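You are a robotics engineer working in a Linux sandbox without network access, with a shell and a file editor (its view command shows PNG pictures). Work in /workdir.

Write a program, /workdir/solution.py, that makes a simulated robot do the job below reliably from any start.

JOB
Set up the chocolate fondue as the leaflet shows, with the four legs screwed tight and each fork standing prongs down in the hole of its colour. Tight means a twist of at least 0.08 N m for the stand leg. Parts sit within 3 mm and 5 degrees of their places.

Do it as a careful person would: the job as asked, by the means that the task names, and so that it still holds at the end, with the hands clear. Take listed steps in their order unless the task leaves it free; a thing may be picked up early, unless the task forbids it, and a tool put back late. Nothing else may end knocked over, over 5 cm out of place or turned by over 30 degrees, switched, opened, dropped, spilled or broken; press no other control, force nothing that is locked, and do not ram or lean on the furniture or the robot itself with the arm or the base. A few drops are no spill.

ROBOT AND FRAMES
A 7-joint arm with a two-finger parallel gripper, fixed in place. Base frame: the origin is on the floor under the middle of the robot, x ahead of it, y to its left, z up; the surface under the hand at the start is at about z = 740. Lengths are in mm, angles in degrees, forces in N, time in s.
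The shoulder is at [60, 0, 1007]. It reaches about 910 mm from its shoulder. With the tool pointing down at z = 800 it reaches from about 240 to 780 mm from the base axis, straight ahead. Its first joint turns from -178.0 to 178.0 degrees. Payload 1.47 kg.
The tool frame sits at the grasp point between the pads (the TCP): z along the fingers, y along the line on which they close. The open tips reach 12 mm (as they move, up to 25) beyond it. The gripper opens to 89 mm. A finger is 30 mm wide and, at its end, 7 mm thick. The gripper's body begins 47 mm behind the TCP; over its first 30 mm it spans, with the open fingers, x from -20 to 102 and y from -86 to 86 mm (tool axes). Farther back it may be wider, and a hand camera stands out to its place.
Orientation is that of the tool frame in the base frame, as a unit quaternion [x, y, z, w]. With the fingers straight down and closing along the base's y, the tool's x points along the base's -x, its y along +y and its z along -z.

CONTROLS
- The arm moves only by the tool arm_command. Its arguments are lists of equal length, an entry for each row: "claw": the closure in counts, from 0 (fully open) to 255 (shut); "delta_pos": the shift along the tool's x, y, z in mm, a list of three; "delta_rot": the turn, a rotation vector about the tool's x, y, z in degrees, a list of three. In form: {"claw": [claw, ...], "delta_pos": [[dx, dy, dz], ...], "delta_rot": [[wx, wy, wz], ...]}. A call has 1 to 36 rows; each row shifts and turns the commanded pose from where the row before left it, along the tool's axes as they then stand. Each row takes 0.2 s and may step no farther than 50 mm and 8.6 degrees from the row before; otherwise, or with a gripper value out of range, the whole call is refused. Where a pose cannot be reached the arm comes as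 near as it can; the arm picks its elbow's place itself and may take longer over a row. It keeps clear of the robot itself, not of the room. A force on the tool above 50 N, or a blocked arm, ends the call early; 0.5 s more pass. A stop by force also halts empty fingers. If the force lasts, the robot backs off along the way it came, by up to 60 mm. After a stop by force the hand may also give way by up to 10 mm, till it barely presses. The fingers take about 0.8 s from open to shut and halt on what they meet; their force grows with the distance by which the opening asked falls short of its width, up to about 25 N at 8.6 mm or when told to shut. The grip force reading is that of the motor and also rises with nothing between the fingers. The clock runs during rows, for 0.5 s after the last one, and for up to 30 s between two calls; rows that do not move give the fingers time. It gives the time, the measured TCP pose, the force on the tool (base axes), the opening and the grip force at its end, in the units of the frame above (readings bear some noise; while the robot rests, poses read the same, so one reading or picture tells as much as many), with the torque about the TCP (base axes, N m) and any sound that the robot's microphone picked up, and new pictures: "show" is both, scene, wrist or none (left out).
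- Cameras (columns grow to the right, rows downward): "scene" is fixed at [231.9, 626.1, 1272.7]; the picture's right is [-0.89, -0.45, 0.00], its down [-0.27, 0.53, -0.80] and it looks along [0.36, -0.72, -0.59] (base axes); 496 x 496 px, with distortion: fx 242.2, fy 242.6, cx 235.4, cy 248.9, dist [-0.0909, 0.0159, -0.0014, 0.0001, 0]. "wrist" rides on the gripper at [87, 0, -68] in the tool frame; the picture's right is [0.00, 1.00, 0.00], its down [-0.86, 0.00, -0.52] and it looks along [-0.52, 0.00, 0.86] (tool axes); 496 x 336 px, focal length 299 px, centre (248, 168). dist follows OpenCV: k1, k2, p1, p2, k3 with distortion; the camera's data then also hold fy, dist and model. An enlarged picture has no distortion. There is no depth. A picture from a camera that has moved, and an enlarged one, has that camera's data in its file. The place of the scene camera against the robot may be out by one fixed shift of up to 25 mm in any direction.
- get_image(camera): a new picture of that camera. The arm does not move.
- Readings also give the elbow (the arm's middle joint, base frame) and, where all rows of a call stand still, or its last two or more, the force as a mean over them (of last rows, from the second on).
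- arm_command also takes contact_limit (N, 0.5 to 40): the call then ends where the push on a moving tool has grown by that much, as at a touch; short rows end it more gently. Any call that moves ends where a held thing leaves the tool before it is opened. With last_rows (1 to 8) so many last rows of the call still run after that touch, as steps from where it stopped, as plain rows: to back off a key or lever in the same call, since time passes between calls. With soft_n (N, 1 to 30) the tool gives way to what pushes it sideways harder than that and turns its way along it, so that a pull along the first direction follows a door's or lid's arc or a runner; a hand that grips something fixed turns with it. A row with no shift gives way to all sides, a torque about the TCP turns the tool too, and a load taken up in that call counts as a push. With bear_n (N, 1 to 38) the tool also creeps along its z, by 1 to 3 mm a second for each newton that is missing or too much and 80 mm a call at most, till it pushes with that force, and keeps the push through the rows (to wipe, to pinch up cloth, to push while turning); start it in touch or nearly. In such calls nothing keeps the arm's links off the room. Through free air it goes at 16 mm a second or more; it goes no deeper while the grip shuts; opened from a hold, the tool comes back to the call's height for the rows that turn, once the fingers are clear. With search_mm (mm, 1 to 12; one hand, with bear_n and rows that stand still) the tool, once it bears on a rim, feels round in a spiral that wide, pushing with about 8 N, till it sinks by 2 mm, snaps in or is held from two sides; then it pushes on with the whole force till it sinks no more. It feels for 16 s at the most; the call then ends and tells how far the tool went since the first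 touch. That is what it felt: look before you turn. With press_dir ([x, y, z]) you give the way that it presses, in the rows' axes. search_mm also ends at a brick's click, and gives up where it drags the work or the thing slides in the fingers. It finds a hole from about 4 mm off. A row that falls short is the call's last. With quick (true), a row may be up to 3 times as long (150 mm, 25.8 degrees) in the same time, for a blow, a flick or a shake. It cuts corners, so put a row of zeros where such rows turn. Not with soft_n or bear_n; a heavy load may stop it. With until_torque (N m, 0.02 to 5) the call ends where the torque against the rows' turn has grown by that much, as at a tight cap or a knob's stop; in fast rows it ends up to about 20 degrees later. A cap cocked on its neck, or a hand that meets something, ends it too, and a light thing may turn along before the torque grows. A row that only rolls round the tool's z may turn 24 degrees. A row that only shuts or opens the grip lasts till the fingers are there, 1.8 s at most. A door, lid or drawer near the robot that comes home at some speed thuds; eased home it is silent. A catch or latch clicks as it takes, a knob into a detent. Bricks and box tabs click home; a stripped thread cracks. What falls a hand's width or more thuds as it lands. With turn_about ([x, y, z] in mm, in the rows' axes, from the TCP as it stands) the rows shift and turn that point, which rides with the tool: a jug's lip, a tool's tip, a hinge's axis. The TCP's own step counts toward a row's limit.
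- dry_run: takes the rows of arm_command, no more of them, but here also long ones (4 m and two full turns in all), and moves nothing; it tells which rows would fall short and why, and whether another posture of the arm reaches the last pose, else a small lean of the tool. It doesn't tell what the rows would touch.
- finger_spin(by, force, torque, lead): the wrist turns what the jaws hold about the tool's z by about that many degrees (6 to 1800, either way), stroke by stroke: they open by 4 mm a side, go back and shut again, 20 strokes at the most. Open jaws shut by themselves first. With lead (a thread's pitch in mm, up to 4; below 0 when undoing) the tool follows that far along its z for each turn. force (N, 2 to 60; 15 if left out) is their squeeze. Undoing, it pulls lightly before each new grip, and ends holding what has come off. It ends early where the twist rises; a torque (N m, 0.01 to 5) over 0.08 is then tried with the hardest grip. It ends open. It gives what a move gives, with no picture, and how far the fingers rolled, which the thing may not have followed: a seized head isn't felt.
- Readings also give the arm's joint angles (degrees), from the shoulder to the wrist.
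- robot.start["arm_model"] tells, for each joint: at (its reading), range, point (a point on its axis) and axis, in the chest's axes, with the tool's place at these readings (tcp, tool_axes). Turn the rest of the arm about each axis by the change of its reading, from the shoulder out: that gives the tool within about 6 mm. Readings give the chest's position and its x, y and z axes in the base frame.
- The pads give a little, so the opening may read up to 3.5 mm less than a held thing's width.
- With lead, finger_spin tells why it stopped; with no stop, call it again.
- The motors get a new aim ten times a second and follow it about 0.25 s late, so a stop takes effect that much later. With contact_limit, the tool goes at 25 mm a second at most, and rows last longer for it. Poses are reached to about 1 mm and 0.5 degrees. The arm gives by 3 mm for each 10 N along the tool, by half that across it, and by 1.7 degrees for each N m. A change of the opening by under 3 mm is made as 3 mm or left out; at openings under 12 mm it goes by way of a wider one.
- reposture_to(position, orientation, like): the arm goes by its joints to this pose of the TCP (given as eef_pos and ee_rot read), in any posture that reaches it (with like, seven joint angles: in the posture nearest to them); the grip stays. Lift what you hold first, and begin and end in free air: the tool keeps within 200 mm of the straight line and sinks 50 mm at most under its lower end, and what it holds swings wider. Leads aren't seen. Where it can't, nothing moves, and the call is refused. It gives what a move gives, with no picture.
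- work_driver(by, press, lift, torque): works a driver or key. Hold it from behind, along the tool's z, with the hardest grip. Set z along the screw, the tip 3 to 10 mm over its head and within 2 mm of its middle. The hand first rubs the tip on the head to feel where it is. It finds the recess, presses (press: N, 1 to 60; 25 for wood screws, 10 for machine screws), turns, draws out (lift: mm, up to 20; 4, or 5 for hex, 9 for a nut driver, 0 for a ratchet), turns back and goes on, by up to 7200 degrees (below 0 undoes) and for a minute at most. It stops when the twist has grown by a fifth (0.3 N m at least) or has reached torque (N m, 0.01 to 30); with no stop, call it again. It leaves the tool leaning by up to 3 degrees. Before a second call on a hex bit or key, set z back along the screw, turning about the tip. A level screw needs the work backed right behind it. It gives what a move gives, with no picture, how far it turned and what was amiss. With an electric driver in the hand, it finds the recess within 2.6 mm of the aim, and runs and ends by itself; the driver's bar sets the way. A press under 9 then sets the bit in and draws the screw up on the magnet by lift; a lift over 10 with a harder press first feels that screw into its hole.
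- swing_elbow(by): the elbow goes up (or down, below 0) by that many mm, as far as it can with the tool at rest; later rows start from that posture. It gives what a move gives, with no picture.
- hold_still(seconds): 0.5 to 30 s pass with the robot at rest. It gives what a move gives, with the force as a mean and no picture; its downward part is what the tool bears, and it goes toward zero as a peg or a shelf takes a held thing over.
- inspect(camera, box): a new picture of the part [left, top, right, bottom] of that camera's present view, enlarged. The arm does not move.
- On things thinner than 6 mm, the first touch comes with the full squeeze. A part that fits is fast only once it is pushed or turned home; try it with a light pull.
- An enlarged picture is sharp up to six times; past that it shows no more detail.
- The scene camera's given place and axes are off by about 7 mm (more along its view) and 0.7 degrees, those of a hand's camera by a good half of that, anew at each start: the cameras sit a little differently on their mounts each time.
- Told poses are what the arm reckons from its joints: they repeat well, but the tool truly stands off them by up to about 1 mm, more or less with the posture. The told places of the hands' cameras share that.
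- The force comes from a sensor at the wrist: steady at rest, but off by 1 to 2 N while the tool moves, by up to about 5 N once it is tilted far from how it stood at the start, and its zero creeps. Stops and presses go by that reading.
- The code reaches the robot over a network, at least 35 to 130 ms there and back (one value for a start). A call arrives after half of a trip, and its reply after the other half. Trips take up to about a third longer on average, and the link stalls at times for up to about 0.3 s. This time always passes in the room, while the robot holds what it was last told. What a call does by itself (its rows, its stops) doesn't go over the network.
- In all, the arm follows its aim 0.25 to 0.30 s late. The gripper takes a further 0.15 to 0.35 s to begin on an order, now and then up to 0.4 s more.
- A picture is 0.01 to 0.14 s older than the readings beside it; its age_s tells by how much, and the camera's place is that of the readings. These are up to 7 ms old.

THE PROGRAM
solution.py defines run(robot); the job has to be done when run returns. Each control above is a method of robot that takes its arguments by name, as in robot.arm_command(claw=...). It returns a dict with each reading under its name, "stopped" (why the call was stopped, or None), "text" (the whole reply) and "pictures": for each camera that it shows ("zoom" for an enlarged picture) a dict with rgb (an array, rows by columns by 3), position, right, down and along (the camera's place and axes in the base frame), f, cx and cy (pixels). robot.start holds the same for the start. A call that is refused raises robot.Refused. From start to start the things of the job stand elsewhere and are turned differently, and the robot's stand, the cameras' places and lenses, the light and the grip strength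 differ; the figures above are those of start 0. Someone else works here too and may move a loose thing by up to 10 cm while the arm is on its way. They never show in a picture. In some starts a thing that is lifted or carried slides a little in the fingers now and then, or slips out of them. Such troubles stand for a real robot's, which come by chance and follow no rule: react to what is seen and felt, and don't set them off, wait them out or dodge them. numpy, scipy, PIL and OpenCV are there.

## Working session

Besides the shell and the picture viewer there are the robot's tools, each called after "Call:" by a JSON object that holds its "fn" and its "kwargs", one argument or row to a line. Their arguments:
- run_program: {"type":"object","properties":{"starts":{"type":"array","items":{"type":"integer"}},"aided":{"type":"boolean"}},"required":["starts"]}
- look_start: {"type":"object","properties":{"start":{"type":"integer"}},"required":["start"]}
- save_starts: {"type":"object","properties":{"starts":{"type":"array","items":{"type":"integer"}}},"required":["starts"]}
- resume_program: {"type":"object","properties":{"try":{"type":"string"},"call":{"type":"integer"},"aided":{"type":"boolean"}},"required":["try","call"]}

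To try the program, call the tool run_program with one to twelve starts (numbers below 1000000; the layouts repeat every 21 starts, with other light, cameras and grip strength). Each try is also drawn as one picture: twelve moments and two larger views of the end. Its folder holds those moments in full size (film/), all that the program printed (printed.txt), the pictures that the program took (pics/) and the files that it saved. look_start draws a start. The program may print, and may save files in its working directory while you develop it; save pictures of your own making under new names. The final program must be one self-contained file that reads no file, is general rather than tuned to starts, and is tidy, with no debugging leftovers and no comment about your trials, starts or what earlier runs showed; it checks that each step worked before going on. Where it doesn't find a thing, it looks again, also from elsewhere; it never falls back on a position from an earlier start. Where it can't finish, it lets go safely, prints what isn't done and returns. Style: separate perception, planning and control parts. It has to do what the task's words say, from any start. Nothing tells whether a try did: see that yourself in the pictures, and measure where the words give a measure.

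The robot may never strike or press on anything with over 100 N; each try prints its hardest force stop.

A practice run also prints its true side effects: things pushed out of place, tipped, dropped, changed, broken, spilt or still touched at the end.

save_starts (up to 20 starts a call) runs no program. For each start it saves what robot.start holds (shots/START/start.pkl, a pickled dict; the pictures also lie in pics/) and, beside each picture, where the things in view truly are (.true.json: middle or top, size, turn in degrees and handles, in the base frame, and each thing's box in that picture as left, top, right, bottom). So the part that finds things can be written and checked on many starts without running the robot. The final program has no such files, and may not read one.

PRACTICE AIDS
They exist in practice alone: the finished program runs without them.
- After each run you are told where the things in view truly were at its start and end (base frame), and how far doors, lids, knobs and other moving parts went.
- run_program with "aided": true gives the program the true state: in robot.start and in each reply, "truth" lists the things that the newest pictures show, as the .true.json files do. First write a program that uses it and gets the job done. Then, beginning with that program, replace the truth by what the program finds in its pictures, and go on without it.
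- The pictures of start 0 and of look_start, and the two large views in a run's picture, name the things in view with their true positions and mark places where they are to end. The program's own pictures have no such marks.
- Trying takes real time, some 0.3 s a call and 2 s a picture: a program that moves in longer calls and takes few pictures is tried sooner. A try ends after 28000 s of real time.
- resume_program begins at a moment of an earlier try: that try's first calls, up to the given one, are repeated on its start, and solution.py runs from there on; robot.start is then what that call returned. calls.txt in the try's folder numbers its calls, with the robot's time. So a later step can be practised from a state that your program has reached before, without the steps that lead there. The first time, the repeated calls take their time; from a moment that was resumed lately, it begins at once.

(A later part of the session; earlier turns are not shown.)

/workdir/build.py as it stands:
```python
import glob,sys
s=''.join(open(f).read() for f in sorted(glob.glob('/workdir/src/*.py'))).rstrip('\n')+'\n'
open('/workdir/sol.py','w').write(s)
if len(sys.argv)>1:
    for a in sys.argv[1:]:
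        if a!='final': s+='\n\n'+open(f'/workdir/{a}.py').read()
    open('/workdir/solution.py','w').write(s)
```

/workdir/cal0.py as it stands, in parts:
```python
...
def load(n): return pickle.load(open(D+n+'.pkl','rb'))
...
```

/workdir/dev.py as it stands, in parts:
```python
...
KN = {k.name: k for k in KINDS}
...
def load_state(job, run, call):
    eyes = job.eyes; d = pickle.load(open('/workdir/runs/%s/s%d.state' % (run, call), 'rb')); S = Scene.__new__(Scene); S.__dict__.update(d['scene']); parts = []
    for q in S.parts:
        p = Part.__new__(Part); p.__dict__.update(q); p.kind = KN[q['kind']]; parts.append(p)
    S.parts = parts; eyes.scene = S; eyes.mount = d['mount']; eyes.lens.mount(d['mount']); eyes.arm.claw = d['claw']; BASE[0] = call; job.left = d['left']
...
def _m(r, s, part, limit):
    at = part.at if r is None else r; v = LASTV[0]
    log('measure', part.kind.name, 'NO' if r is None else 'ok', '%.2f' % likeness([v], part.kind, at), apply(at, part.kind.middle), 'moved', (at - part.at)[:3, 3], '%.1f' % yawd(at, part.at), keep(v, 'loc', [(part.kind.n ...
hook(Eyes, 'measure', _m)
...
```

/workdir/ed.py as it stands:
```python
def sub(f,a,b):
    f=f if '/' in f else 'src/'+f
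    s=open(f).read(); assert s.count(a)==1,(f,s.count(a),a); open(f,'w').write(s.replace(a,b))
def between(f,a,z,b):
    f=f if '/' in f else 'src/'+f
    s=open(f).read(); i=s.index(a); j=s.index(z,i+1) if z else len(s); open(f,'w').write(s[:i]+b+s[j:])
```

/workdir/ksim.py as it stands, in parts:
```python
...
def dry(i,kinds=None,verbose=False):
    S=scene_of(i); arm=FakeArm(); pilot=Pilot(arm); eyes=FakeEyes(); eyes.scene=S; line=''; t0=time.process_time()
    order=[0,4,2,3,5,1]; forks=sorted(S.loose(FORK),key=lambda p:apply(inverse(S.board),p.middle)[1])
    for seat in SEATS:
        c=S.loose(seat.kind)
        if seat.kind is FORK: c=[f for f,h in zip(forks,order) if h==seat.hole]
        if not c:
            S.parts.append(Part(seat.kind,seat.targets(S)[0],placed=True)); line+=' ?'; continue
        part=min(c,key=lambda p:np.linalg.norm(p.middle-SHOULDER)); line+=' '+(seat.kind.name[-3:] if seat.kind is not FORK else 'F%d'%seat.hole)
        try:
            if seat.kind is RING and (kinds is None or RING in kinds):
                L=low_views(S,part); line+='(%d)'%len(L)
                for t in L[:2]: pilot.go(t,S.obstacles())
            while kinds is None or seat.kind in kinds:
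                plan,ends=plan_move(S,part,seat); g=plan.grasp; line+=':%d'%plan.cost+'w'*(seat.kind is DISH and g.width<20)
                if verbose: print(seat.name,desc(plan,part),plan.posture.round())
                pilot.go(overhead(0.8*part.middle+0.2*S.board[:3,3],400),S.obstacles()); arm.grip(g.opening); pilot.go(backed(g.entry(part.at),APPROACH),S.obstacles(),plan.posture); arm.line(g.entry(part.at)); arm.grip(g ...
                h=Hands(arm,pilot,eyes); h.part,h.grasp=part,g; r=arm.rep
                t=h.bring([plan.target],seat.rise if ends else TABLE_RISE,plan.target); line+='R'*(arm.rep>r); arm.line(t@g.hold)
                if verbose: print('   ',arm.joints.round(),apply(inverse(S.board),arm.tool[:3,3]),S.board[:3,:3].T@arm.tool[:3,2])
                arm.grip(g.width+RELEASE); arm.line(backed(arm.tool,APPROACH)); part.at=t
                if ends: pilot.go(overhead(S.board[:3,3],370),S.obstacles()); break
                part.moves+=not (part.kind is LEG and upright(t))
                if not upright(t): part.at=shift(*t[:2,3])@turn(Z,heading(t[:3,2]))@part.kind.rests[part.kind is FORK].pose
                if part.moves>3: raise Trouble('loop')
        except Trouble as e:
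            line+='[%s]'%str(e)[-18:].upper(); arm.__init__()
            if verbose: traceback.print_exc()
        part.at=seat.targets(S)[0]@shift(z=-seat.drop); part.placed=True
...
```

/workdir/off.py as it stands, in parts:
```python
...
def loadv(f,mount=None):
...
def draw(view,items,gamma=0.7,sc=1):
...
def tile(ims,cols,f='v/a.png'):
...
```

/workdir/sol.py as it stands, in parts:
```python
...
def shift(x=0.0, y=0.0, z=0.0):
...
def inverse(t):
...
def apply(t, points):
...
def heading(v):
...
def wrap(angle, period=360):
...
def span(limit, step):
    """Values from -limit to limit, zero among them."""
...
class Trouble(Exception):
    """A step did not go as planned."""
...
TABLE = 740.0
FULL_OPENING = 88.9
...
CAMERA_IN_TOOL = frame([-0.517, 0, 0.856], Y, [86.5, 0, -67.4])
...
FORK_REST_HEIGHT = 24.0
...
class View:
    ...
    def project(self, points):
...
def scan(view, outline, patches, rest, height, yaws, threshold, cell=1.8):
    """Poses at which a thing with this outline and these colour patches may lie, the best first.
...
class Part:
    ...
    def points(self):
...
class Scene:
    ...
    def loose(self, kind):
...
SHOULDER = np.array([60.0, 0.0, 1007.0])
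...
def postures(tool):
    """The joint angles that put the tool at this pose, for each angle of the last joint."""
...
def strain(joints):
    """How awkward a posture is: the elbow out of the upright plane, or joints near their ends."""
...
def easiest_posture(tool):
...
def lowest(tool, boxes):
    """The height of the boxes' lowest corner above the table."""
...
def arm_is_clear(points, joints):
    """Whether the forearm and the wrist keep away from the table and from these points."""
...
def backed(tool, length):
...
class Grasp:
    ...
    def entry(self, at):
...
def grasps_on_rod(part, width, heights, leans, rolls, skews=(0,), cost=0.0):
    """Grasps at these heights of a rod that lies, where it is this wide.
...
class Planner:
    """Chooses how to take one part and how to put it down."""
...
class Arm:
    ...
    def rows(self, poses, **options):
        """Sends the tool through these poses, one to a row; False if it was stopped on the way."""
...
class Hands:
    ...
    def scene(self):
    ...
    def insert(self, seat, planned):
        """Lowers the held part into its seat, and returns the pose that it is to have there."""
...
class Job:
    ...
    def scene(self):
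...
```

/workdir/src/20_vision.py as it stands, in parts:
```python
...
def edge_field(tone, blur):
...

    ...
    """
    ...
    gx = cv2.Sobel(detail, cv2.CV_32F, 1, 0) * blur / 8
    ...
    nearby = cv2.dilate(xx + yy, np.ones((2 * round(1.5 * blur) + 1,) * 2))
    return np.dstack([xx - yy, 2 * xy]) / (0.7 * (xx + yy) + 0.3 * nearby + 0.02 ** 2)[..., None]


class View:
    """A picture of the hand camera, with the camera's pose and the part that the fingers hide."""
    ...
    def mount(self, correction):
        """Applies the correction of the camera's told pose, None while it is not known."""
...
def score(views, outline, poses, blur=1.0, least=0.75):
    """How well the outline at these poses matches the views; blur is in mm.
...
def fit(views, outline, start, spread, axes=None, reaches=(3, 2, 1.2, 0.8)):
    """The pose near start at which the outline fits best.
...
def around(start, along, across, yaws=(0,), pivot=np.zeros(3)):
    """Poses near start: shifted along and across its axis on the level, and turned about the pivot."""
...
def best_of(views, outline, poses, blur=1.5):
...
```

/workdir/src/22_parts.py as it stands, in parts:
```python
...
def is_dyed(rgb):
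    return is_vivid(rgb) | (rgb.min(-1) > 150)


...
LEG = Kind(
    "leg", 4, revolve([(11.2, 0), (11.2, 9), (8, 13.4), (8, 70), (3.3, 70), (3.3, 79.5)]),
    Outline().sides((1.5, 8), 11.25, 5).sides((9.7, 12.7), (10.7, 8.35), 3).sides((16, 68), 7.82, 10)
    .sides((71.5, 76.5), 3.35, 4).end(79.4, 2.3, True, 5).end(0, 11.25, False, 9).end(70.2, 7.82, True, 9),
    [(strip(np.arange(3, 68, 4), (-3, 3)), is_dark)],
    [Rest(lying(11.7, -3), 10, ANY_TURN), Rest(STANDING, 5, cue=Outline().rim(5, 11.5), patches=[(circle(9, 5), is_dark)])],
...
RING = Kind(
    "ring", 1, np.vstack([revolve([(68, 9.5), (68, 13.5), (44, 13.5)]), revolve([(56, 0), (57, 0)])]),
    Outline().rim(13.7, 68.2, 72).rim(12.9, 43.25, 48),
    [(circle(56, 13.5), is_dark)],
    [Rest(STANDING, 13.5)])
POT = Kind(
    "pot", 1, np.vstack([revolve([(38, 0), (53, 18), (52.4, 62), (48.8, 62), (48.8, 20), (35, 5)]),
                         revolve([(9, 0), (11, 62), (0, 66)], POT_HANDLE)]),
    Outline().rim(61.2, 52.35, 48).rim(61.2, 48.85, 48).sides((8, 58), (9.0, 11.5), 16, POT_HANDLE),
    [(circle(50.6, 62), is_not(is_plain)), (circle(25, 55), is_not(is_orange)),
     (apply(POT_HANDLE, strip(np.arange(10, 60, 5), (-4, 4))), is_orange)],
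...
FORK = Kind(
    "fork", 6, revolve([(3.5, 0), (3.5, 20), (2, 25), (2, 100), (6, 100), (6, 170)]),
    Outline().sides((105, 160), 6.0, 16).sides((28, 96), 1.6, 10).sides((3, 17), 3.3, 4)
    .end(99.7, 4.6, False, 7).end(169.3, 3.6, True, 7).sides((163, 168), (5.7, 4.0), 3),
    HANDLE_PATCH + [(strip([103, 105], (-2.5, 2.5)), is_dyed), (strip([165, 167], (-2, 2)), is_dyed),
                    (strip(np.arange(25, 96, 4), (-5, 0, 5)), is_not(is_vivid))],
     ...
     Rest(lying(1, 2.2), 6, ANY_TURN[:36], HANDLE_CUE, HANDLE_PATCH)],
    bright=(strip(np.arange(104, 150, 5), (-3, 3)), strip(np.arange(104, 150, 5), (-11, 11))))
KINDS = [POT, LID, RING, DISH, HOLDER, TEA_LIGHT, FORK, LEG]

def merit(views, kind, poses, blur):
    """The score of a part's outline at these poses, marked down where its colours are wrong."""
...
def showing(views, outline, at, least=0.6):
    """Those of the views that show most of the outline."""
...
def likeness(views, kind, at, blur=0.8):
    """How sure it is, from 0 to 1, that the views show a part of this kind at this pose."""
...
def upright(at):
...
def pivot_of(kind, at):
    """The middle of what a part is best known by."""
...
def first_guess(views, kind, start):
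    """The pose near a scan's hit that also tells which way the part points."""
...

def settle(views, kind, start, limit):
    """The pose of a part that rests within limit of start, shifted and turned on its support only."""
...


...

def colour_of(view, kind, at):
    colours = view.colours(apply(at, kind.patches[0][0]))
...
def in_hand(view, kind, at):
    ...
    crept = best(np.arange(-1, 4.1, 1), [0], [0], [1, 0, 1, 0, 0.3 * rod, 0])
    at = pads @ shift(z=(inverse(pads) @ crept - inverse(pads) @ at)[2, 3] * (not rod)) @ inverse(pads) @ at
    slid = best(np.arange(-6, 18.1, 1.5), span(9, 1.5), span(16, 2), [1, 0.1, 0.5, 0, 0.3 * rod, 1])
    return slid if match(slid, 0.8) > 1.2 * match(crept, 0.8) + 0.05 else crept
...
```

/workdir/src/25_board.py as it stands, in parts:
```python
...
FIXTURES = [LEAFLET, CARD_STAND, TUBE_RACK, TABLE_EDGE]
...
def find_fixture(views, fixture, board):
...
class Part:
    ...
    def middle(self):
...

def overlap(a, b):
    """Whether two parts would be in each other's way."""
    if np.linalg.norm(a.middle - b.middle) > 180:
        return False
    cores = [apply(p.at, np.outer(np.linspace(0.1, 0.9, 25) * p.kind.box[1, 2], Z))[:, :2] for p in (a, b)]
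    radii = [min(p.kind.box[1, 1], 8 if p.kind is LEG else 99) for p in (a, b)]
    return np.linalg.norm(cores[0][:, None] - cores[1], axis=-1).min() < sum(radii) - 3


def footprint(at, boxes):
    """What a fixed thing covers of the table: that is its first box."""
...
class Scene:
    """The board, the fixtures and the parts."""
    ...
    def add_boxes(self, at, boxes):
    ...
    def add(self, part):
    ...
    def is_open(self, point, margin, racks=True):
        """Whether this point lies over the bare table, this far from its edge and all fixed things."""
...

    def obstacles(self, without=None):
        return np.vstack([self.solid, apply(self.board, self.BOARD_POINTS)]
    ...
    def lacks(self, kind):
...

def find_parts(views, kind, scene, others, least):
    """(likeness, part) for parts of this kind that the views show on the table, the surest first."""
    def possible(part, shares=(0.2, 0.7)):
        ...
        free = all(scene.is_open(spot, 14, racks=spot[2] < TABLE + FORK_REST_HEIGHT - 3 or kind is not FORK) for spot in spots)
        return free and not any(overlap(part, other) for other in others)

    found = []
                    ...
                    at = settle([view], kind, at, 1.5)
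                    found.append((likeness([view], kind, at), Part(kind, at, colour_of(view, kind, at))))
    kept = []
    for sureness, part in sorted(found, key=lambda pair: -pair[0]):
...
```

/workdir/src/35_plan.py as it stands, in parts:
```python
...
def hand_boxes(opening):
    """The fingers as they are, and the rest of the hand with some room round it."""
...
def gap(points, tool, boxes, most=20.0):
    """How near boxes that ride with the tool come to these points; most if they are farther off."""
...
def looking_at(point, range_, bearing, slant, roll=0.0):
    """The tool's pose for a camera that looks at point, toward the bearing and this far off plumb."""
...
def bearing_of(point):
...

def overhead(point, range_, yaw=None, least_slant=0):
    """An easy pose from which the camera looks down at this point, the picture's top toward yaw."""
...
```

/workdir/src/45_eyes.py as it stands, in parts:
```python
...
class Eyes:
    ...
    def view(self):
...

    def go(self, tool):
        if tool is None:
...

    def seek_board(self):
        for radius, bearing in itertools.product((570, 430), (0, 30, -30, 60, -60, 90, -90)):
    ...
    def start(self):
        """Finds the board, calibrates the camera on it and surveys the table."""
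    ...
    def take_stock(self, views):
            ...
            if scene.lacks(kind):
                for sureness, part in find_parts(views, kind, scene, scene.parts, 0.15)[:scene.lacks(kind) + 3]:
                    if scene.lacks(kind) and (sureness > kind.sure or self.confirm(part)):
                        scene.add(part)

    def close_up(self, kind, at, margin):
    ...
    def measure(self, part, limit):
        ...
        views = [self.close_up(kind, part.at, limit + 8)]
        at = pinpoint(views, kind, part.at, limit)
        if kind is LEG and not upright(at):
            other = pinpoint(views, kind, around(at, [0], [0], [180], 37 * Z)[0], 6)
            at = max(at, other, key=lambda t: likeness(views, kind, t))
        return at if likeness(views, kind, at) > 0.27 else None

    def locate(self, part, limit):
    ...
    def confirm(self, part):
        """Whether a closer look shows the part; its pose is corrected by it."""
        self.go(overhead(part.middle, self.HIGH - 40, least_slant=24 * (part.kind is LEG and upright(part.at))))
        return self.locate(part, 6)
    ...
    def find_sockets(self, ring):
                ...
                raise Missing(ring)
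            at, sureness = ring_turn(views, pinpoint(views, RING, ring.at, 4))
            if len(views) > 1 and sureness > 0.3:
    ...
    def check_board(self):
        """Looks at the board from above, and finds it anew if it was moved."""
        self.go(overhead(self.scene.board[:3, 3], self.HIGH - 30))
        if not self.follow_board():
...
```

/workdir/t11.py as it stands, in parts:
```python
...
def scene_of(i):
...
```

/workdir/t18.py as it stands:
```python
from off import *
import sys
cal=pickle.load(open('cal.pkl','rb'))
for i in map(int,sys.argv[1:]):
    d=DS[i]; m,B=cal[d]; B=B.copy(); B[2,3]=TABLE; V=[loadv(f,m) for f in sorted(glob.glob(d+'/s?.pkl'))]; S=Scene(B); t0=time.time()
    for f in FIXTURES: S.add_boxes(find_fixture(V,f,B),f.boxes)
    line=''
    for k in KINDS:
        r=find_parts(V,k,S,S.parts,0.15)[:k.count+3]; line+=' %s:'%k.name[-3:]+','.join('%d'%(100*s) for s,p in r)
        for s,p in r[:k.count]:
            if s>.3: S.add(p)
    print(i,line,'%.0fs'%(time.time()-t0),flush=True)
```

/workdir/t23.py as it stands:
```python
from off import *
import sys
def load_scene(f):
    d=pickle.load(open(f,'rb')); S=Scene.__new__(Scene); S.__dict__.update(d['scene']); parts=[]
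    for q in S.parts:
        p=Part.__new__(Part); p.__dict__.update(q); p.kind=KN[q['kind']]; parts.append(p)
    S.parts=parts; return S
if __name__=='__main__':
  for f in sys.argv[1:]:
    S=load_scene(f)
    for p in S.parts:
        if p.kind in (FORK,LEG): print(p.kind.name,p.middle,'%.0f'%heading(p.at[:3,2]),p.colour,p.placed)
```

```bash
cd /workdir && cat > /tmp/p.py <<'EOF'
import sys; sys.path.insert(0,'/workdir')
from ed import *
sub('20_vision.py',"0.3 * nearby + 0.02 ** 2)","0.3 * nearby + (0.02 / blur ** 0.7) ** 2)")
sub('22_parts.py',"(rgb.min(-1) > 150)","(rgb.min(-1) > 115)")
between('22_parts.py','def settle(views','def colour_of','''def nearby(kind, start, limit, step):
    """Poses within limit of start in which a part can rest: shifted and turned on its support only."""
    turns = not upright(start) or kind is POT
    return around(start, span(limit + step * turns, step), span(limit, step), span(turns * (step + limit / 2), step),
                  pivot_of(kind, start))


def settle(views, kind, start, limit):
    """The pose of a part that rests within limit of start."""
    poses = nearby(kind, start, limit, 1.5)
    at = poses[np.argmax(merit(views, kind, poses, 1.2))]
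    return best_of(views, kind.outline, nearby(kind, at, 1, 0.5), 0.5)


def pinpoint(views, kind, start, limit):
    """The same to a fraction of a pixel, by the outline alone, and how well that matches."""
    poses = nearby(kind, start, limit, 1.5)
    best = poses[np.argsort(-score(views, kind.outline, poses, 1.2))[:4]]
    at = best_of(views, kind.outline, np.concatenate([nearby(kind, t, 1, 0.5) for t in best]), 0.6)
    fine = fit(views, kind.outline, at, [0.5, 0.5, 0, 0, 0, 0.5 * (not upright(at) or kind is POT)], reaches=(0.8, 0.6))
    matches = score(views, kind.outline, np.array([at, fine]), 0.6)
    return (fine, matches[1]) if matches[1] > matches[0] - 0.03 else (at, matches[0])


def vouched(views, kind, at):
    """The likeness of a part by the two views that show it best: they agree only at its true height."""
    sure = sorted(likeness([v], kind, settle([v], kind, at, 1.5)) for v in showing(views, kind.outline, at, 0.8))
    return np.mean(sure[-2:]) if len(sure) > 1 else 0.85 * likeness(views, kind, at)


''')
sub('22_parts.py',"    at = pads @ shift(z=(inverse(pads) @ crept - inverse(pads) @ at)[2, 3] * (not rod)) @ inverse(pads) @ at\n","")
sub('25_board.py','''        return free and not any(overlap(part, other) for other in others)
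''','''        within_reach = np.linalg.norm((part.middle - SHOULDER)[:2]) < 930
        return free and within_reach and not any(overlap(part, other) for other in others)
''')
sub('25_board.py','''                    found.append((likeness([view], kind, at), Part(kind, at, colour_of(view, kind, at))))
''','''                    sureness = vouched(views, kind, at) * (1 if rest is kind.rests[0] else 0.9)
                    found.append((sureness, Part(kind, at, colour_of(view, kind, at))))
''')
sub('45_eyes.py','''        at = pinpoint(views, kind, part.at, limit)
        if kind is LEG and not upright(at):
            other = pinpoint(views, kind, around(at, [0], [0], [180], 37 * Z)[0], 6)
            at = max(at, other, key=lambda t: likeness(views, kind, t))
        return at if likeness(views, kind, at) > 0.27 else None
''','''        at, match = pinpoint(views, kind, part.at, limit)
        if kind is LEG and not upright(at):
            reversed_ = pinpoint(views, kind, around(at, [0], [0], [180], 37 * Z)[0], 6)
            at, match = max((at, match), reversed_, key=lambda pair: pair[1])
        return at if match > 0.3 else None
''')
sub('45_eyes.py',"pinpoint(views, RING, ring.at, 4))","pinpoint(views, RING, ring.at, 4)[0])")
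between('35_plan.py','def overhead(',None,'''def overhead(point, range_, points, yaw=None, least_slant=0):
    """An easy pose, well clear of the points, from which the camera looks down at a point.

    The picture's top is toward yaw, or else away from the robot.
    """
    bearing = bearing_of(point)
    options = []
    for slant, farther in itertools.product((0, 8, -8, 16, -16, 24, -24, 32, -32, 42), (0, 50, 100)):
        tool = looking_at(point, range_ + farther, bearing, slant, 0 if yaw is None else wrap(yaw - bearing))
        joints = easiest_posture(tool)
        if joints is not None and abs(slant) >= least_slant and gap(points, tool, hand_boxes(FULL_OPENING), 25) >= 25:
            options.append((strain(joints) + 2 * abs(slant) + max(0, 25 - joints[5]) + farther, slant, tool))
    if not options:
        raise Trouble("a view is out of reach")
    return min(options, key=lambda option: option[:2])[2]
''')
between('45_eyes.py','    def go(self, tool)','    def seek_board','''    def obstacles(self):
        return self.scene.obstacles() if self.scene else np.zeros((0, 3))

    def go(self, tool):
        self.pilot.go(tool, self.obstacles())

    def go_above(self, point, range_, yaw=None, least_slant=0):
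        self.go(overhead(point, range_, self.obstacles(), yaw, least_slant))

    def view_from_above(self, point, yaw=None):
        self.go_above(point, self.HIGH, yaw)
        return self.view()

''')
s=open('src/45_eyes.py').read()
s=s.replace("self.go(overhead(self.scene.board[:3, 3], self.HIGH - 30))","self.go_above(self.scene.board[:3, 3], self.HIGH - 30)")
s=s.replace("self.go(overhead(part.middle, self.HIGH - 40, least_slant=24 * (part.kind is LEG and upright(part.at))))","self.go_above(part.middle, self.HIGH - 40, least_slant=24 * (part.kind is LEG and upright(part.at)))")
open('src/45_eyes.py','w').write(s)
sub('./dev.py',"'%.2f' % likeness([v], part.kind, at)","'%.2f' % score([v], part.kind.outline, at, .6)")
sub('./ksim.py',"overhead(0.8*part.middle+0.2*S.board[:3,3],400)","overhead(0.8*part.middle+0.2*S.board[:3,3],400,S.obstacles())")
sub('./ksim.py',"overhead(S.board[:3,3],370)","overhead(S.board[:3,3],370,S.obstacles())")
EOF
python3 /tmp/p.py && python3 build.py && cat > t26.py <<'EOF'
# replay the survey of a run from its pictures
from t23 import *
import json
from PIL import Image
def pic(f):
    j=json.load(open(f[:-3]+'json')); j['rgb']=np.array(Image.open(f)); return j
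def run_views(d):
    st=sorted(glob.glob(d+'/s*.state'),key=lambda f:int(os.path.basename(f)[1:-6]))[0]; m=pickle.load(open(st,'rb'))['mount']; S=load_scene(st)
    P=sorted(glob.glob(d+'/pics/*_wrist.png')); zs=[int(os.path.basename(f)[:3]) for f in sorted(glob.glob(d+'/pics/*_zoom.png'))]
    P=[f for f in P if zs[3]<int(os.path.basename(f)[:3])<zs[4]]; V=[]
    for f in P:
        v=View(pic(f),m,np.eye(4),88.9); v.tool=v.camera@inverse(CAMERA_IN_TOOL); v.mount(m); V.append(v)
    return V,S
if __name__=='__main__':
  for d in sys.argv[1:]:
    V,S0=run_views('runs/'+d); B=S0.board; S=Scene(B); t0=time.time()
    for f in FIXTURES: S.add_boxes(find_fixture(V,f,B),f.boxes)
    line=''
    for k in KINDS:
        r=find_parts(V,k,S,S.parts,0.15)[:k.count+3]; line+=' %s:'%k.name[-3:]+','.join('%d%s'%(100*s,'t'*int(k is FORK and p.middle[2]<755)+'u'*int(k is LEG and upright(p.at))) for s,p in r)
        for s,p in r[:k.count]:
            if s>.2: S.add(p)
    print(d,len(V),line,'%.0fs'%(time.time()-t0),flush=True)
EOF
(python3 t26.py 017_start0 017_start2 017_start3 015_start1 015_start10 015_start2 & python3 t18.py 0 1 4 5 6 7 8 9; wait)
```

```text
0  pot:51 lid:38 ing:35,16 ish:52,45,44,15 der:45,16 ght:68 ork:58,51,48,36,33,32,32,32,24 leg:41,34,25,21,17,15 26s
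017_start0 8  pot:66 lid:51 ing:54,18,16 ish:67,64,60,59 der:62,15 ght:81 ork:64,63,58,57,57,54,37,25t,21t leg:40,39,27,20,18,16,16 40s
1  pot:54 lid:48 ing:45,16,16 ish:67,67,65,55,21,15 der:54 ght:71,28,23,20 ork:69,63,62,61,61,59,51,43,28 leg:49,39,34,33,17,16,15 35s
017_start2 8  pot:65 lid:62 ing:59,17 ish:65,63,62,59,16 der:54,16 ght:84,19,18,16 ork:65,62,62,59,58,51,26t,25t,22t leg:52,39,28,23,17,15 45s
4  pot:59 lid:66 ing:55 ish:69,62,61,29 der:64,21,21,19 ght:87 ork:69,60,58,53,52,49,37,36,26 leg:36,35,33,20,19,17,17 38s
017_start3 8  pot:62 lid:57 ing:43 ish:68,68,66,60,21,18,16 der:62,17 ght:87,29,28,27 ork:64,64,62,62,58,42,26t,24t,19 leg:47,47,40,30 43s
5  pot:65 lid:46 ing:28,15,15 ish:54,47,46 der:59,23,17,16 ght:70 ork:62,61,60,59,52,45,38,26,25 leg:37,20,17,17,16,15 35s
6  pot:57 lid:47 ing:47,15 ish:67,60,54,52 der:58 ght: ork:68,65,64,63,61,60,31,29,23 leg:44,38,36,34,15 34s
015_start1 8  pot:68 lid:77 ing:63,17 ish:72,71,67,52,17,16 der:58,16 ght:73,27,22,22 ork:68,63,60,60,50,49,31,27t,22t leg:44,44,21,19,18,17,17 41s
7  pot:54 lid:49 ing:38,15,15 ish:61,53,53,47 der:58,22,21,21 ght:84 ork:64,63,62,61,57,45,24,21,20 leg:39,37,33,22,21,16,15 25s
015_start10 8  pot:61 lid:63 ing:60 ish:68,63,59,56 der:63,23,20,17 ght:89 ork:68,66,65,61,57,44,33,26t,25t leg:42,41,41,40u,20,15 37s
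8  pot:52 lid:66 ing:47,15 ish:66,66,59,56 der:62,22,22,22 ght:88 ork:66,65,64,62,62,60,44,39,25 leg:39,37,29,28,19 33s
015_start2 8  pot:65 lid:61 ing:60,17 ish:63,63,63,58,21 der:55,15,15 ght:85,19,16 ork:64,62,62,60,60,54,26t,24t,24 leg:54,38,33,21,18 40s
9  pot:52 lid:63 ing:45,16 ish:64,61,55,49 der:58,24,20,20 ght:72 ork:65,64,63,62,61,59,33,24,19 leg:43,42,36,30,28,17,15 33s
```

```bash
cd /workdir && cat > /tmp/p.py <<'EOF'
import sys; sys.path.insert(0,'/workdir')
from ed import *
sub('25_board.py',"sureness = vouched(views, kind, at) * (1 if rest is kind.rests[0] else 0.9)","sureness = vouched(views, kind, at) if kind is FORK else likeness([view], kind, at)")
EOF
python3 /tmp/p.py && python3 build.py && cat > t27.py <<'EOF'
from t26 import *
cal=pickle.load(open('cal.pkl','rb'))
ims=[]; k=KN[sys.argv[1]]; a,b=int(sys.argv[2]),int(sys.argv[3])
for d in sys.argv[4:]:
    if '_' in d: V,S0=run_views('runs/'+d); B=S0.board
    else: m,B=cal[DS[int(d)]]; B=B.copy(); B[2,3]=TABLE; V=[loadv(f,m) for f in sorted(glob.glob(DS[int(d)]+'/s?.pkl'))]
    S=Scene(B)
    for f in FIXTURES: S.add_boxes(find_fixture(V,f,B),f.boxes)
    if '_' in d: [S.add(p) for p in S0.parts if p.kind not in (k,LEG) and (p.kind is not FORK or p.middle[2]>755)]
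    for s,p in find_parts(V,k,S,S.parts,0.15)[a:b]:
        v=max(V,key=lambda v:likeness([v],k,p.at)); im=draw(v,[(k.outline,p.at)],sc=2); c=(2*v.project(p.middle)).astype(int)+150
        im=np.pad(im,((150,150),(150,150),(0,0)))[c[1]-150:c[1]+150,c[0]-150:c[0]+150].copy(); cv2.putText(im,'%s %.2f'%(d,s),(2,12),0,.45,(0,255,255)); ims.append(im)
tile(ims,5)
EOF
python3 t27.py fork 3 8 0 1 017_start0
```

```text
(no output)
```

View /workdir/v/a.png

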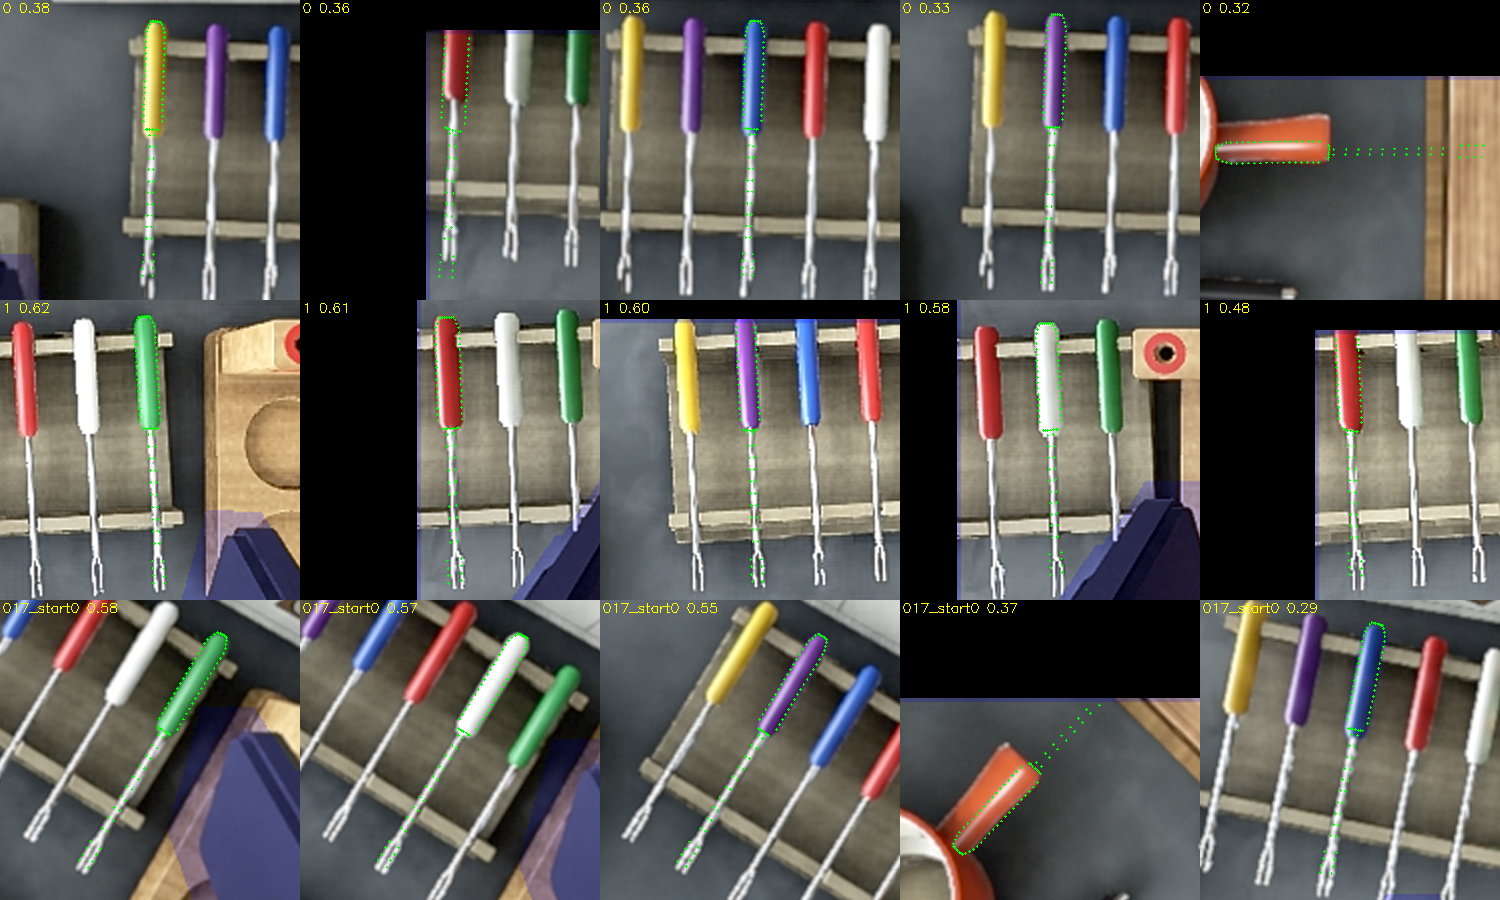

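```bash
cd /workdir && cat > /tmp/p.py <<'EOF'
import sys; sys.path.insert(0,'/workdir')
from ed import *
sub('22_parts.py','''    """The likeness of a part by the two views that show it best: they agree only at its true height."""''','''    """The likeness of a part in the second best view: two views agree only at its true height."""''')
sub('22_parts.py',"return np.mean(sure[-2:]) if len(sure) > 1 else 0.85 * likeness(views, kind, at)","return sure[-2] if len(sure) > 1 else 0.7 * likeness(views, kind, at)")
between('25_board.py','def overlap(a, b)','def footprint','''def overlap(a, b):
    """Whether two parts would be in each other's way."""
    if np.linalg.norm(a.middle - b.middle) > 200:
        return False
    cores = [apply(p.at, np.outer(np.linspace(0.1, 0.9, 25) * p.kind.box[1, 2], Z))[:, :2] for p in (a, b)]
    radii = [min(p.kind.box[1, 1], 8 if p.kind is LEG else 99) for p in (a, b)]
    return np.linalg.norm(cores[0][:, None] - cores[1], axis=-1).min() < sum(radii) - 3


''')
sub('25_board.py','''    def obstacles(self, without=None):''','''    def has_room_for(self, part, shares=(0.2, 0.7)):
        """Whether a loose part can lie so, judging by the points at these shares of its length."""
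        spots = apply(part.at, np.outer(shares, part.kind.box[1, 2] * Z))
        racked = part.kind is FORK and spots[0, 2] > TABLE + FORK_REST_HEIGHT - 3
        return (np.linalg.norm((part.middle - SHOULDER)[:2]) < 930 and all(self.is_open(s, 14, not racked) for s in spots)
                and not any(overlap(part, other) for other in self.parts))

    def obstacles(self, without=None):''')
between('25_board.py','def find_parts(',None,'''def find_parts(views, kind, scene, least=0.15):
    """(likeness, part) for further parts of this kind that the views show on the table, the surest first."""
    found = []
    for view, rest in itertools.product(views, kind.rests):
        starts = scan(view, rest.cue or kind.outline, rest.patches or kind.patches, rest.pose,
                      TABLE + rest.height, rest.yaws, 0.12)
        for start in [at for at in starts if scene.has_room_for(Part(kind, at), [0.7])][:3 + 2 * kind.count]:
            at = first_guess([view], kind, start)
            if merit([view], kind, at, 1.2) > 0.6 * least:
                at = settle([view], kind, at, 1.5)
                sureness = vouched(views, kind, at) if kind is FORK else likeness([view], kind, at)
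                found.append((sureness, Part(kind, at, colour_of(view, kind, at))))
    kept = []
    for sureness, part in sorted(found, key=lambda pair: -pair[0]):
        if sureness > least and scene.has_room_for(part) and not any(overlap(part, other) for _, other in kept):
            kept.append((sureness, part))
    return kept
''')
sub('45_eyes.py','''                for sureness, part in find_parts(views, kind, scene, scene.parts, 0.15)[:scene.lacks(kind) + 3]:
                    if scene.lacks(kind) and (sureness > kind.sure or self.confirm(part)):
                        scene.add(part)
''','''                for sureness, part in find_parts(views, kind, scene)[:scene.lacks(kind) + 4]:
                    if (scene.lacks(kind) and scene.has_room_for(part)
                            and (sureness > kind.sure or self.confirm(part) and scene.has_room_for(part))):
                        scene.add(part)
''')
for f in ('t18.py','t26.py','t27.py'):
    s=open(f).read().replace('find_parts(V,k,S,S.parts,0.15)','find_parts(V,k,S)'); open(f,'w').write(s)
EOF
python3 /tmp/p.py && python3 build.py && (python3 t26.py 017_start0 017_start2 017_start3 015_start1 015_start10 015_start2 & python3 t18.py 0 1 4 5 6 7 8 9; wait)
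```

```text
0  pot:68 lid:56 ing:56,21,16 ish:67,62,53,17 der:62,19 ght:88,16 ork:56,42,39,30,29,27,27,25,16 leg:48,40,34,32,26,26,26 26s
017_start0 8  pot:68 lid:64 ing:55,19,16 ish:71,69,68,66,17 der:62,17,15,15 ght:87 ork:62,62,57,55,54,45,23 leg:44,43,29,23,21,21,21 38s
1  pot:64 lid:76 ing:58,20,18 ish:76,76,74,69,23,18,17 der:64,17 ght:84,31,27,23 ork:68,62,61,61,60,58,57,36,21 leg:52,42,41,39,24,22,21 30s
017_start2 8  pot:66 lid:74 ing:61,20 ish:70,69,68,68,23,15,15 der:54,19,17 ght:85,23,21,19 ork:64,60,59,59,58,51t,15,15 leg:58,39,33,29,27,25,24 36s
4  pot:70,19 lid:74 ing:57,15 ish:73,72,71,32 der:65,24,23,21 ght:87 ork:69,57,56,55,43,40,39,28,24 leg:42,41,33,26,23,21,18 31s
017_start3 8  pot:64 lid:79 ing:56,16,16,16 ish:70,70,70,69,24,21,20 der:65,20 ght:88,39,31,31 ork:64,63,62,61,55,35,18,16t leg:52,47,41,36,25u,18,17 37s
5  pot:67 lid:54 ing:52,17,16 ish:68,68,64,15 der:66,24,21,19 ght:82,22 ork:62,60,59,58,52,36,30,26,20 leg:45,38,36,24,23,19,19 33s
015_start1 8  pot:67 lid:80 ing:65,20,20,15 ish:73,71,70,68,29,19 der:57,19 ght:86,35,34,28 ork:67,60,58,57,49,41,28t,22t,21t leg:53,46,39,32,27,27,27 36s
6  pot:67 lid:73 ing:60,17,16,15 ish:75,70,69,63,15 der:63 ght:17 ork:67,63,63,61,60,59,31,27,23 leg:52,43,40,36,20,18,17 29s
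7  pot:68 lid:61 ing:49,16,16,16 ish:68,63,62,55,18 der:58,23,22,22 ght:85 ork:62,62,61,60,51,48,22,20,17 leg:44,43,43,26,24,22,19 23s
015_start10 8  pot:65 lid:74 ing:62,15 ish:74,72,70,66 der:64,25,23,20 ght:89,15 ork:65,64,64,60,56,36,26 leg:50u,44,41,39,29,26,20 33s
8  pot:66 lid:71 ing:58,18 ish:72,71,69,69 der:63,25,24,23 ght:89 ork:65,62,62,61,60,60,47,34,22 leg:44,39,39,35,20,18,15 30s
015_start2 8  pot:64 lid:72 ing:62,20,15 ish:70,69,69,68,23,15,15 der:56,17,17 ght:85,21,20,19 ork:63,62,60,60,57,57t,20,17t leg:58,39,38,25,24,21,21 34s
9  pot:61 lid:66 ing:60,20,15 ish:73,71,71,65 der:68,30,25,25 ght:85 ork:65,64,63,61,58,56,31,20,19 leg:50,44,42,36,31,18,17 25s
```

```bash
cd /workdir && python3 t12.py 1:3 5:3 16:2 6:1 4:3 12:1 && python3 t13.py 1:3 5:3 16:2
```

```text
1:3 0 [] 6
5:3 0 [] 12
16:2 0 [] 9
6:1 2 [138, 247] 10
4:3 10 [56, 87, 90, 93] 11
12:1 17 [124, 130, 143, 144] 11
1:3 1080 Counter({('ik', 16): 894, ('low', 16): 90, ('ik', 22.4): 66, ('low', 22.4): 12}) 18 [ 136.78 -411.      9.62]
   -0.8671751477386351 10 68 h15 ln-40 rl8 sk0 cam+1 46.0 True 6.1
   -7.895360865509019 13 42 h44 ln-50 rl12 sk0 cam+1 35.0 True 6.0
   -7.90193183754036 10 60 h14 ln-40 rl0 sk0 cam+1 49.0 True 6.0
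   -9.782472262684678 10 68 h15 ln-40 rl-8 sk0 cam+1 50.0 True 6.1
   -10.259651998903536 13 90 h48 ln-50 rl8 sk20 cam+1 36.0 True 6.3
   -10.61349238051308 13 68 h15 ln-48 rl8 sk0 cam+1 58.0 True 6.1
5:3 1080 Counter({('ik', 16): 735, ('low', 16): 90, ('ik', 22.4): 50, ('low', 22.4): 12}) 193 [157.51  30.14   9.62]
   -2.7900619436385767 4 102 h72 ln-20 rl8 sk-20 cam-1 38.0 True 9.1
   -2.9486408477453097 10 42 h65 ln-20 rl12 sk0 cam+1 48.0 True 6.0
   -3.1056846521090122 3 141 h48 ln-40 rl8 sk-35 cam-1 81.0 True 7.4
   -3.1056846521090122 8 141 h48 ln-40 rl8 sk-35 cam+1 81.0 True 7.4
   -4.3308427761349435 3 141 h48 ln-30 rl8 sk-35 cam-1 70.0 True 4.8
   -4.3308427761349435 8 141 h48 ln-30 rl8 sk-35 cam+1 70.0 True 4.8
16:2 1080 Counter({('ik', 16): 684, ('low', 16): 90, ('ik', 22.4): 46, ('low', 22.4): 12}) 248 [ 152.9  -153.42    9.62]
   0.21607263032694846 11 90 h60 ln-40 rl-8 sk20 cam+1 37.0 True 8.5
   -0.907379474113327 4 60 h58 ln-30 rl0 sk20 cam+1 36.0 True 6.8
   -1.1203446862048168 15 111 h42 ln-20 rl0 sk-35 cam+1 45.0 True 3.0
   -1.22885182903957 11 102 h73 ln-30 rl8 sk20 cam+1 46.0 True 9.3
   -1.62625640617631 15 141 h48 ln-30 rl8 sk-35 cam-1 60.0 True 4.8
   -1.8204369678683179 15 66 h42 ln-20 rl0 sk-20 cam+1 47.0 True 5.3
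```

View /workdir/v/a.png

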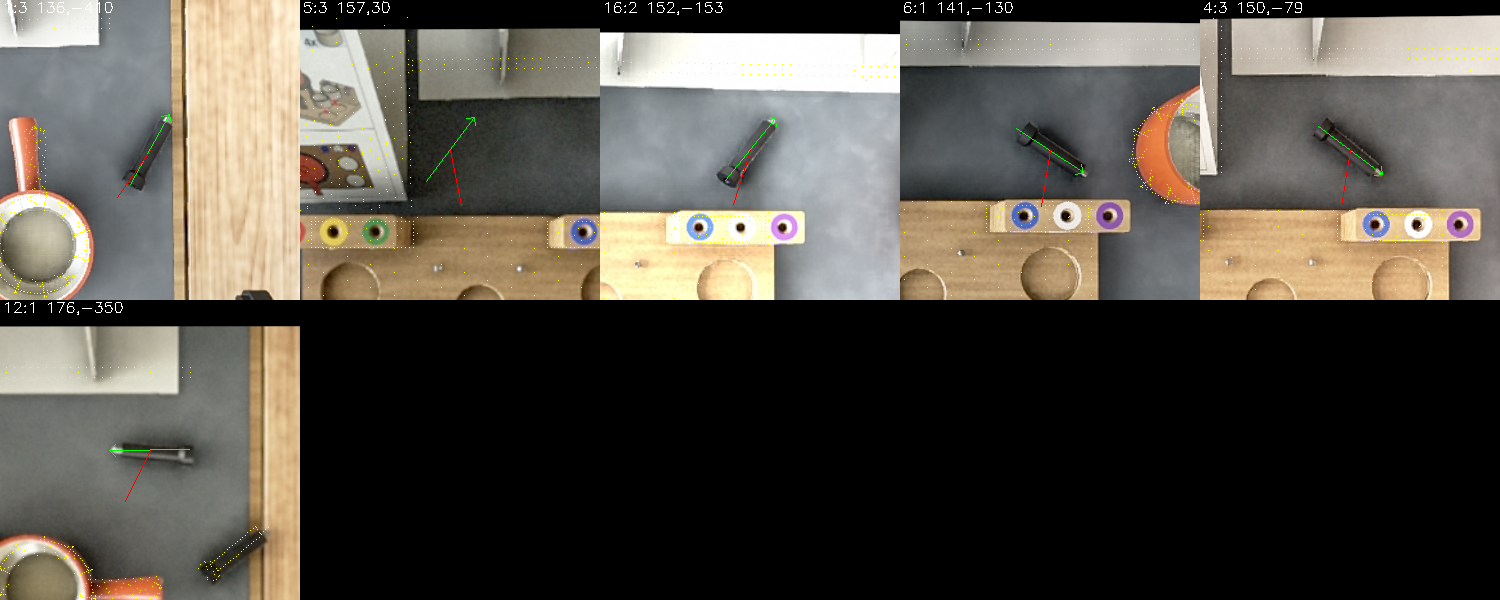

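```bash
cd /workdir && cat > t28.py <<'EOF'
from t26 import *
V,S0=run_views('runs/017_start2'); B=S0.board; S=Scene(B)
for f in FIXTURES: a=find_fixture(V,f,B); S.add_boxes(a,f.boxes); print((inverse(B)@a)[:2,3],heading(a[:3,0]))
for s,p in find_parts(V,FORK,S): print('%.2f'%s,p.middle,heading(p.at[:3,2]),[round(likeness([v],FORK,settle([v],FORK,p.at,1.5)),2) for v in showing(V,FORK.outline,p.at,.8)])
for p in S0.loose(FORK): print(p.middle,S.has_room_for(p),[round(likeness([v],FORK,settle([v],FORK,p.at,1.5)),2) for v in showing(V,FORK.outline,p.at,.8)],[v.eye for v in showing(V,FORK.outline,p.at,.8)])
EOF
python3 t28.py
```

```text
[104. 264.] 0.04164951527124343
[ 213. -176.] 0.04164951527124343
[-164.35  481.99] 0.041649515271243324
[-337.23   26.12] 0.041649515271243324
0.65 [638.87 353.11 764.  ] 5.4999999999999964 [0.65, 0.65, 0.63]
0.61 [635.42 391.84 764.  ] 4.9999999999999964 [0.61, 0.64, 0.6]
0.60 [631.33 429.59 764.  ] 4.999999999999999 [0.42, 0.66, 0.6]
0.59 [642.52 314.81 764.  ] 5.4999999999999964 [0.57, 0.59, 0.6]
0.58 [645.81 277.19 764.  ] 5.4999999999999964 [0.48, 0.59, 0.58]
0.52 [627.12 471.41 744.26] 4.999999999999999 [0.0, 0.57, 0.52]
0.17 [ 613.68 -320.25  764.  ] -2.4999999999999996 [0.21, 0.05, 0.17]
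0.16 [ 790.24 -438.27  764.  ] -2.999999999999999 [0.23]
0.16 [ 432.5  -537.12  764.  ] -178.00000000000003 [0.23]
[631.32 429.61 764.  ] True [0.42, 0.66, 0.6] [array([ 695.97,  154.18, 1145.67]), array([ 703.67,  397.22, 1145.86]), array([ 472.62,  401.06, 1145.67])]
[639.24 355.03 764.  ] True [0.65, 0.65, 0.64] [array([ 695.97,  154.18, 1145.67]), array([ 703.67,  397.22, 1145.86]), array([ 472.62,  401.06, 1145.67])]
[635.42 391.84 764.  ] True [0.61, 0.64, 0.6] [array([ 695.97,  154.18, 1145.67]), array([ 703.67,  397.22, 1145.86]), array([ 472.62,  401.06, 1145.67])]
[628.16 467.3  764.  ] True [0.61] [array([ 703.67,  397.22, 1145.86])]
[642.52 314.81 764.  ] True [0.57, 0.59, 0.6] [array([ 695.97,  154.18, 1145.67]), array([ 703.67,  397.22, 1145.86]), array([ 472.62,  401.06, 1145.67])]
[646.08 277.76 764.  ] True [0.48, 0.59, 0.58] [array([ 695.97,  154.18, 1145.67]), array([ 703.67,  397.22, 1145.86]), array([ 472.62,  401.06, 1145.67])]
```

```bash
cd /workdir && cat > /tmp/p.py <<'EOF'
import sys; sys.path.insert(0,'/workdir')
from ed import *
between('22_parts.py','def vouched','def colour_of','''def vouched(views, kind, at):
    """The mean likeness of a part in all views that show it: they agree only at its true height."""
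    sure = [likeness([v], kind, settle([v], kind, at, 1.5)) for v in showing(views, kind.outline, at, 0.7)]
    return sum(sure) / (len(sure) + 0.2)


''')
sub('25_board.py','''                found.append((sureness, Part(kind, at, colour_of(view, kind, at))))''','''                found.append((sureness * (1 if rest is kind.rests[0] else 0.75), Part(kind, at, colour_of(view, kind, at))))''')
sub('22_parts.py',"(-11, 11))))\nKINDS","(-11, 11))), sure=0.45)\nKINDS")
for f in ('t18.py','t26.py'):
    s=open(f).read().replace('for k in KINDS:','for k in [KN[n] for n in os.environ["K"].split(",")] if "K" in os.environ else KINDS:'); open(f,'w').write(s)
s=open('t18.py').read().replace("'%d'%(100*s)","'%d%s'%(100*s,'t'*int(k is FORK and p.middle[2]<755))"); open('t18.py','w').write(s)
EOF
python3 /tmp/p.py && python3 build.py && export K=fork && (python3 t26.py 017_start0 017_start2 017_start3 015_start1 015_start10 015_start2 & python3 t18.py 0 1 4 5 6 7 8 9 11 12; wait)
```

```text
0  ork:53,52,51,50,50,46,29,16 14s
017_start0 8  ork:57,56,53,53,52,52,25,16t 21s
1  ork:62,57,57,57,54,51,20t,20,17t 17s
017_start2 8  ork:60,57,55,54,52,51,23,19,18 20s
4  ork:65,57,57,56,52,52,24,20t,20 16s
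017_start3 8  ork:59,57,57,52,52,51,19,17,17 19s
5  ork:56,55,54,53,36,33,25,24,20 16s
6  ork:59,58,58,56,54,51,22,21,18 16s
015_start1 8  ork:62,57,55,55,48,46,21,19,19t 20s
7  ork:58,57,56,52,45,23,21,16,15 13s
015_start10 8  ork:60,60,58,54,53,52,25 18s
8  ork:59,58,58,56,55,53,23,22,19 17s
015_start2 8  ork:59,58,58,55,54,53,22,21,15 20s
9  ork:59,59,58,56,52,39,21,18,17 15s
11  ork:60,59,56,54,52,47,30,18,16 17s
12  ork:57,57,55,53,48,43,30 14s
```

```bash
cd /workdir && cat > t29.py <<'EOF'
from t11 import *
rng=np.random.default_rng(0)
for a in sys.argv[1:]:
    i,j=map(int,a.split(':')); S=scene_of(i); p=S.loose(LEG)[j]; PP=Planner(S,p); rows=[]; t0=time.time()
    near=PP.points[PP.tree.query_ball_point(p.middle,330)]
    for n in range(9000):
        foot=rng.random()<.3; h=5 if foot else rng.uniform(20,66); ln,rl,sk=rng.uniform(-65,65),rng.uniform(-25,25),rng.uniform(-45,45)
        for g in grasps_on_rod(p,22.4 if foot else 16,[h],[ln],[rl],[sk]):
            t=g.entry(p.at); b=hand_boxes(g.opening)
            if lowest(t,b)<.8: continue
            q=postures(t)
            if not len(q): continue
            g0=gap(near,t,b)
            if g0<0 or gap(p.points,t,b)<2: continue
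            ga=min([g0]+[gap(near,backed(t,l),b) for l in (23,46,70)]); gv=min([g0]+[gap(near,shift(z=l)@t,b) for l in (23,46,70)])
            rows.append((g0,ga,gv,g.cost,h,ln,rl,sk,np.sign(g.hold[2,0]),q[:,3].max(),any(arm_is_clear(PP.points[::7],x) for x in q[::5])))
    R=np.array(rows); print(a,len(R),'%.0fs'%(time.time()-t0))
    np.set_printoptions(precision=1)
    for c in (1,2): print(R[np.argsort(-R[:,c])[:4]])
EOF
python3 t29.py 1:3 6:1 & python3 t29.py 16:2 12:1; wait
```

```text
1:3 25 5s
[[ 13.1  13.1  13.1 133.8   5.  -34.   12.9  28.9   1.   38.9   1. ]
 [  9.8   9.8   9.8  89.3   5.  -35.3   6.7  27.5   1.   35.2   1. ]
 [  9.8   9.8   9.8 128.3   5.  -35.8  10.3  32.1   1.   40.    1. ]
 [  9.4   9.4   9.4  69.5   5.  -34.2   5.5  21.4   1.   31.4   1. ]]
[[ 13.1  13.1  13.1 133.8   5.  -34.   12.9  28.9   1.   38.9   1. ]
 [  9.8   9.8   9.8  89.3   5.  -35.3   6.7  27.5   1.   35.2   1. ]
 [  9.8   9.8   9.8 128.3   5.  -35.8  10.3  32.1   1.   40.    1. ]
 [  9.4   9.4   9.4  69.5   5.  -34.2   5.5  21.4   1.   31.4   1. ]]
6:1 41 6s
[[ 4.8  4.8  4.8 36.3  5.  -6.9 12.9  2.4 -1.  39.1  1. ]
 [ 4.6  4.6  4.6 25.7  5.   0.3  8.5  5.7 -1.  38.3  1. ]
 [ 4.5  4.5  4.5 35.2  5.  -4.5 11.7  3.9 -1.  39.5  1. ]
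 [ 4.2  4.2  4.2 12.9  5.   6.8  3.4  3.2 -1.  30.6  1. ]]
[[ 4.8  4.8  4.8 36.3  5.  -6.9 12.9  2.4 -1.  39.1  1. ]
 [ 4.6  4.6  4.6 25.7  5.   0.3  8.5  5.7 -1.  38.3  1. ]
 [ 4.5  4.5  4.5 35.2  5.  -4.5 11.7  3.9 -1.  39.5  1. ]
 [ 4.2  4.2  4.2 12.9  5.   6.8  3.4  3.2 -1.  30.6  1. ]]
16:2 23 6s
[[  4.6   4.6   4.6 116.2   5.   -9.3  -4.2 -37.3   1.   37.6   1. ]
 [  4.4   4.4   4.4 152.8   5.  -18.3 -12.1 -35.5   1.   63.1   1. ]
 [  3.6   3.6   3.6 123.    5.   -9.9  -6.2 -38.9   1.   43.8   1. ]
 [  3.5   3.5   3.5 137.3   5.  -16.1 -12.1 -31.3   1.   56.9   1. ]]
[[  4.6   4.6   4.6 116.2   5.   -9.3  -4.2 -37.3   1.   37.6   1. ]
 [  4.4   4.4   4.4 152.8   5.  -18.3 -12.1 -35.5   1.   63.1   1. ]
 [  3.6   3.6   3.6 123.    5.   -9.9  -6.2 -38.9   1.   43.8   1. ]
 [  3.5   3.5   3.5 137.3   5.  -16.1 -12.1 -31.3   1.   56.9   1. ]]
12:1 121 5s
[[ 20.   20.   20.  157.8   5.   33.5  -8.6 -44.   -1.   38.1   1. ]
 [ 20.   20.   20.  126.    5.   35.9 -11.7 -28.9  -1.   41.4   1. ]
 [ 20.   20.   20.  167.4   5.   32.6 -11.5 -40.7  -1.   37.8   1. ]
 [ 20.   20.   20.  109.2   5.   34.5  -6.6 -34.   -1.   29.8   1. ]]
[[ 20.   20.   20.  157.8   5.   33.5  -8.6 -44.   -1.   38.1   1. ]
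 [ 20.   20.   20.  126.    5.   35.9 -11.7 -28.9  -1.   41.4   1. ]
 [ 20.   20.   20.  167.4   5.   32.6 -11.5 -40.7  -1.   37.8   1. ]
 [ 20.   20.   20.  109.2   5.   34.5  -6.6 -34.   -1.   29.8   1. ]]
```

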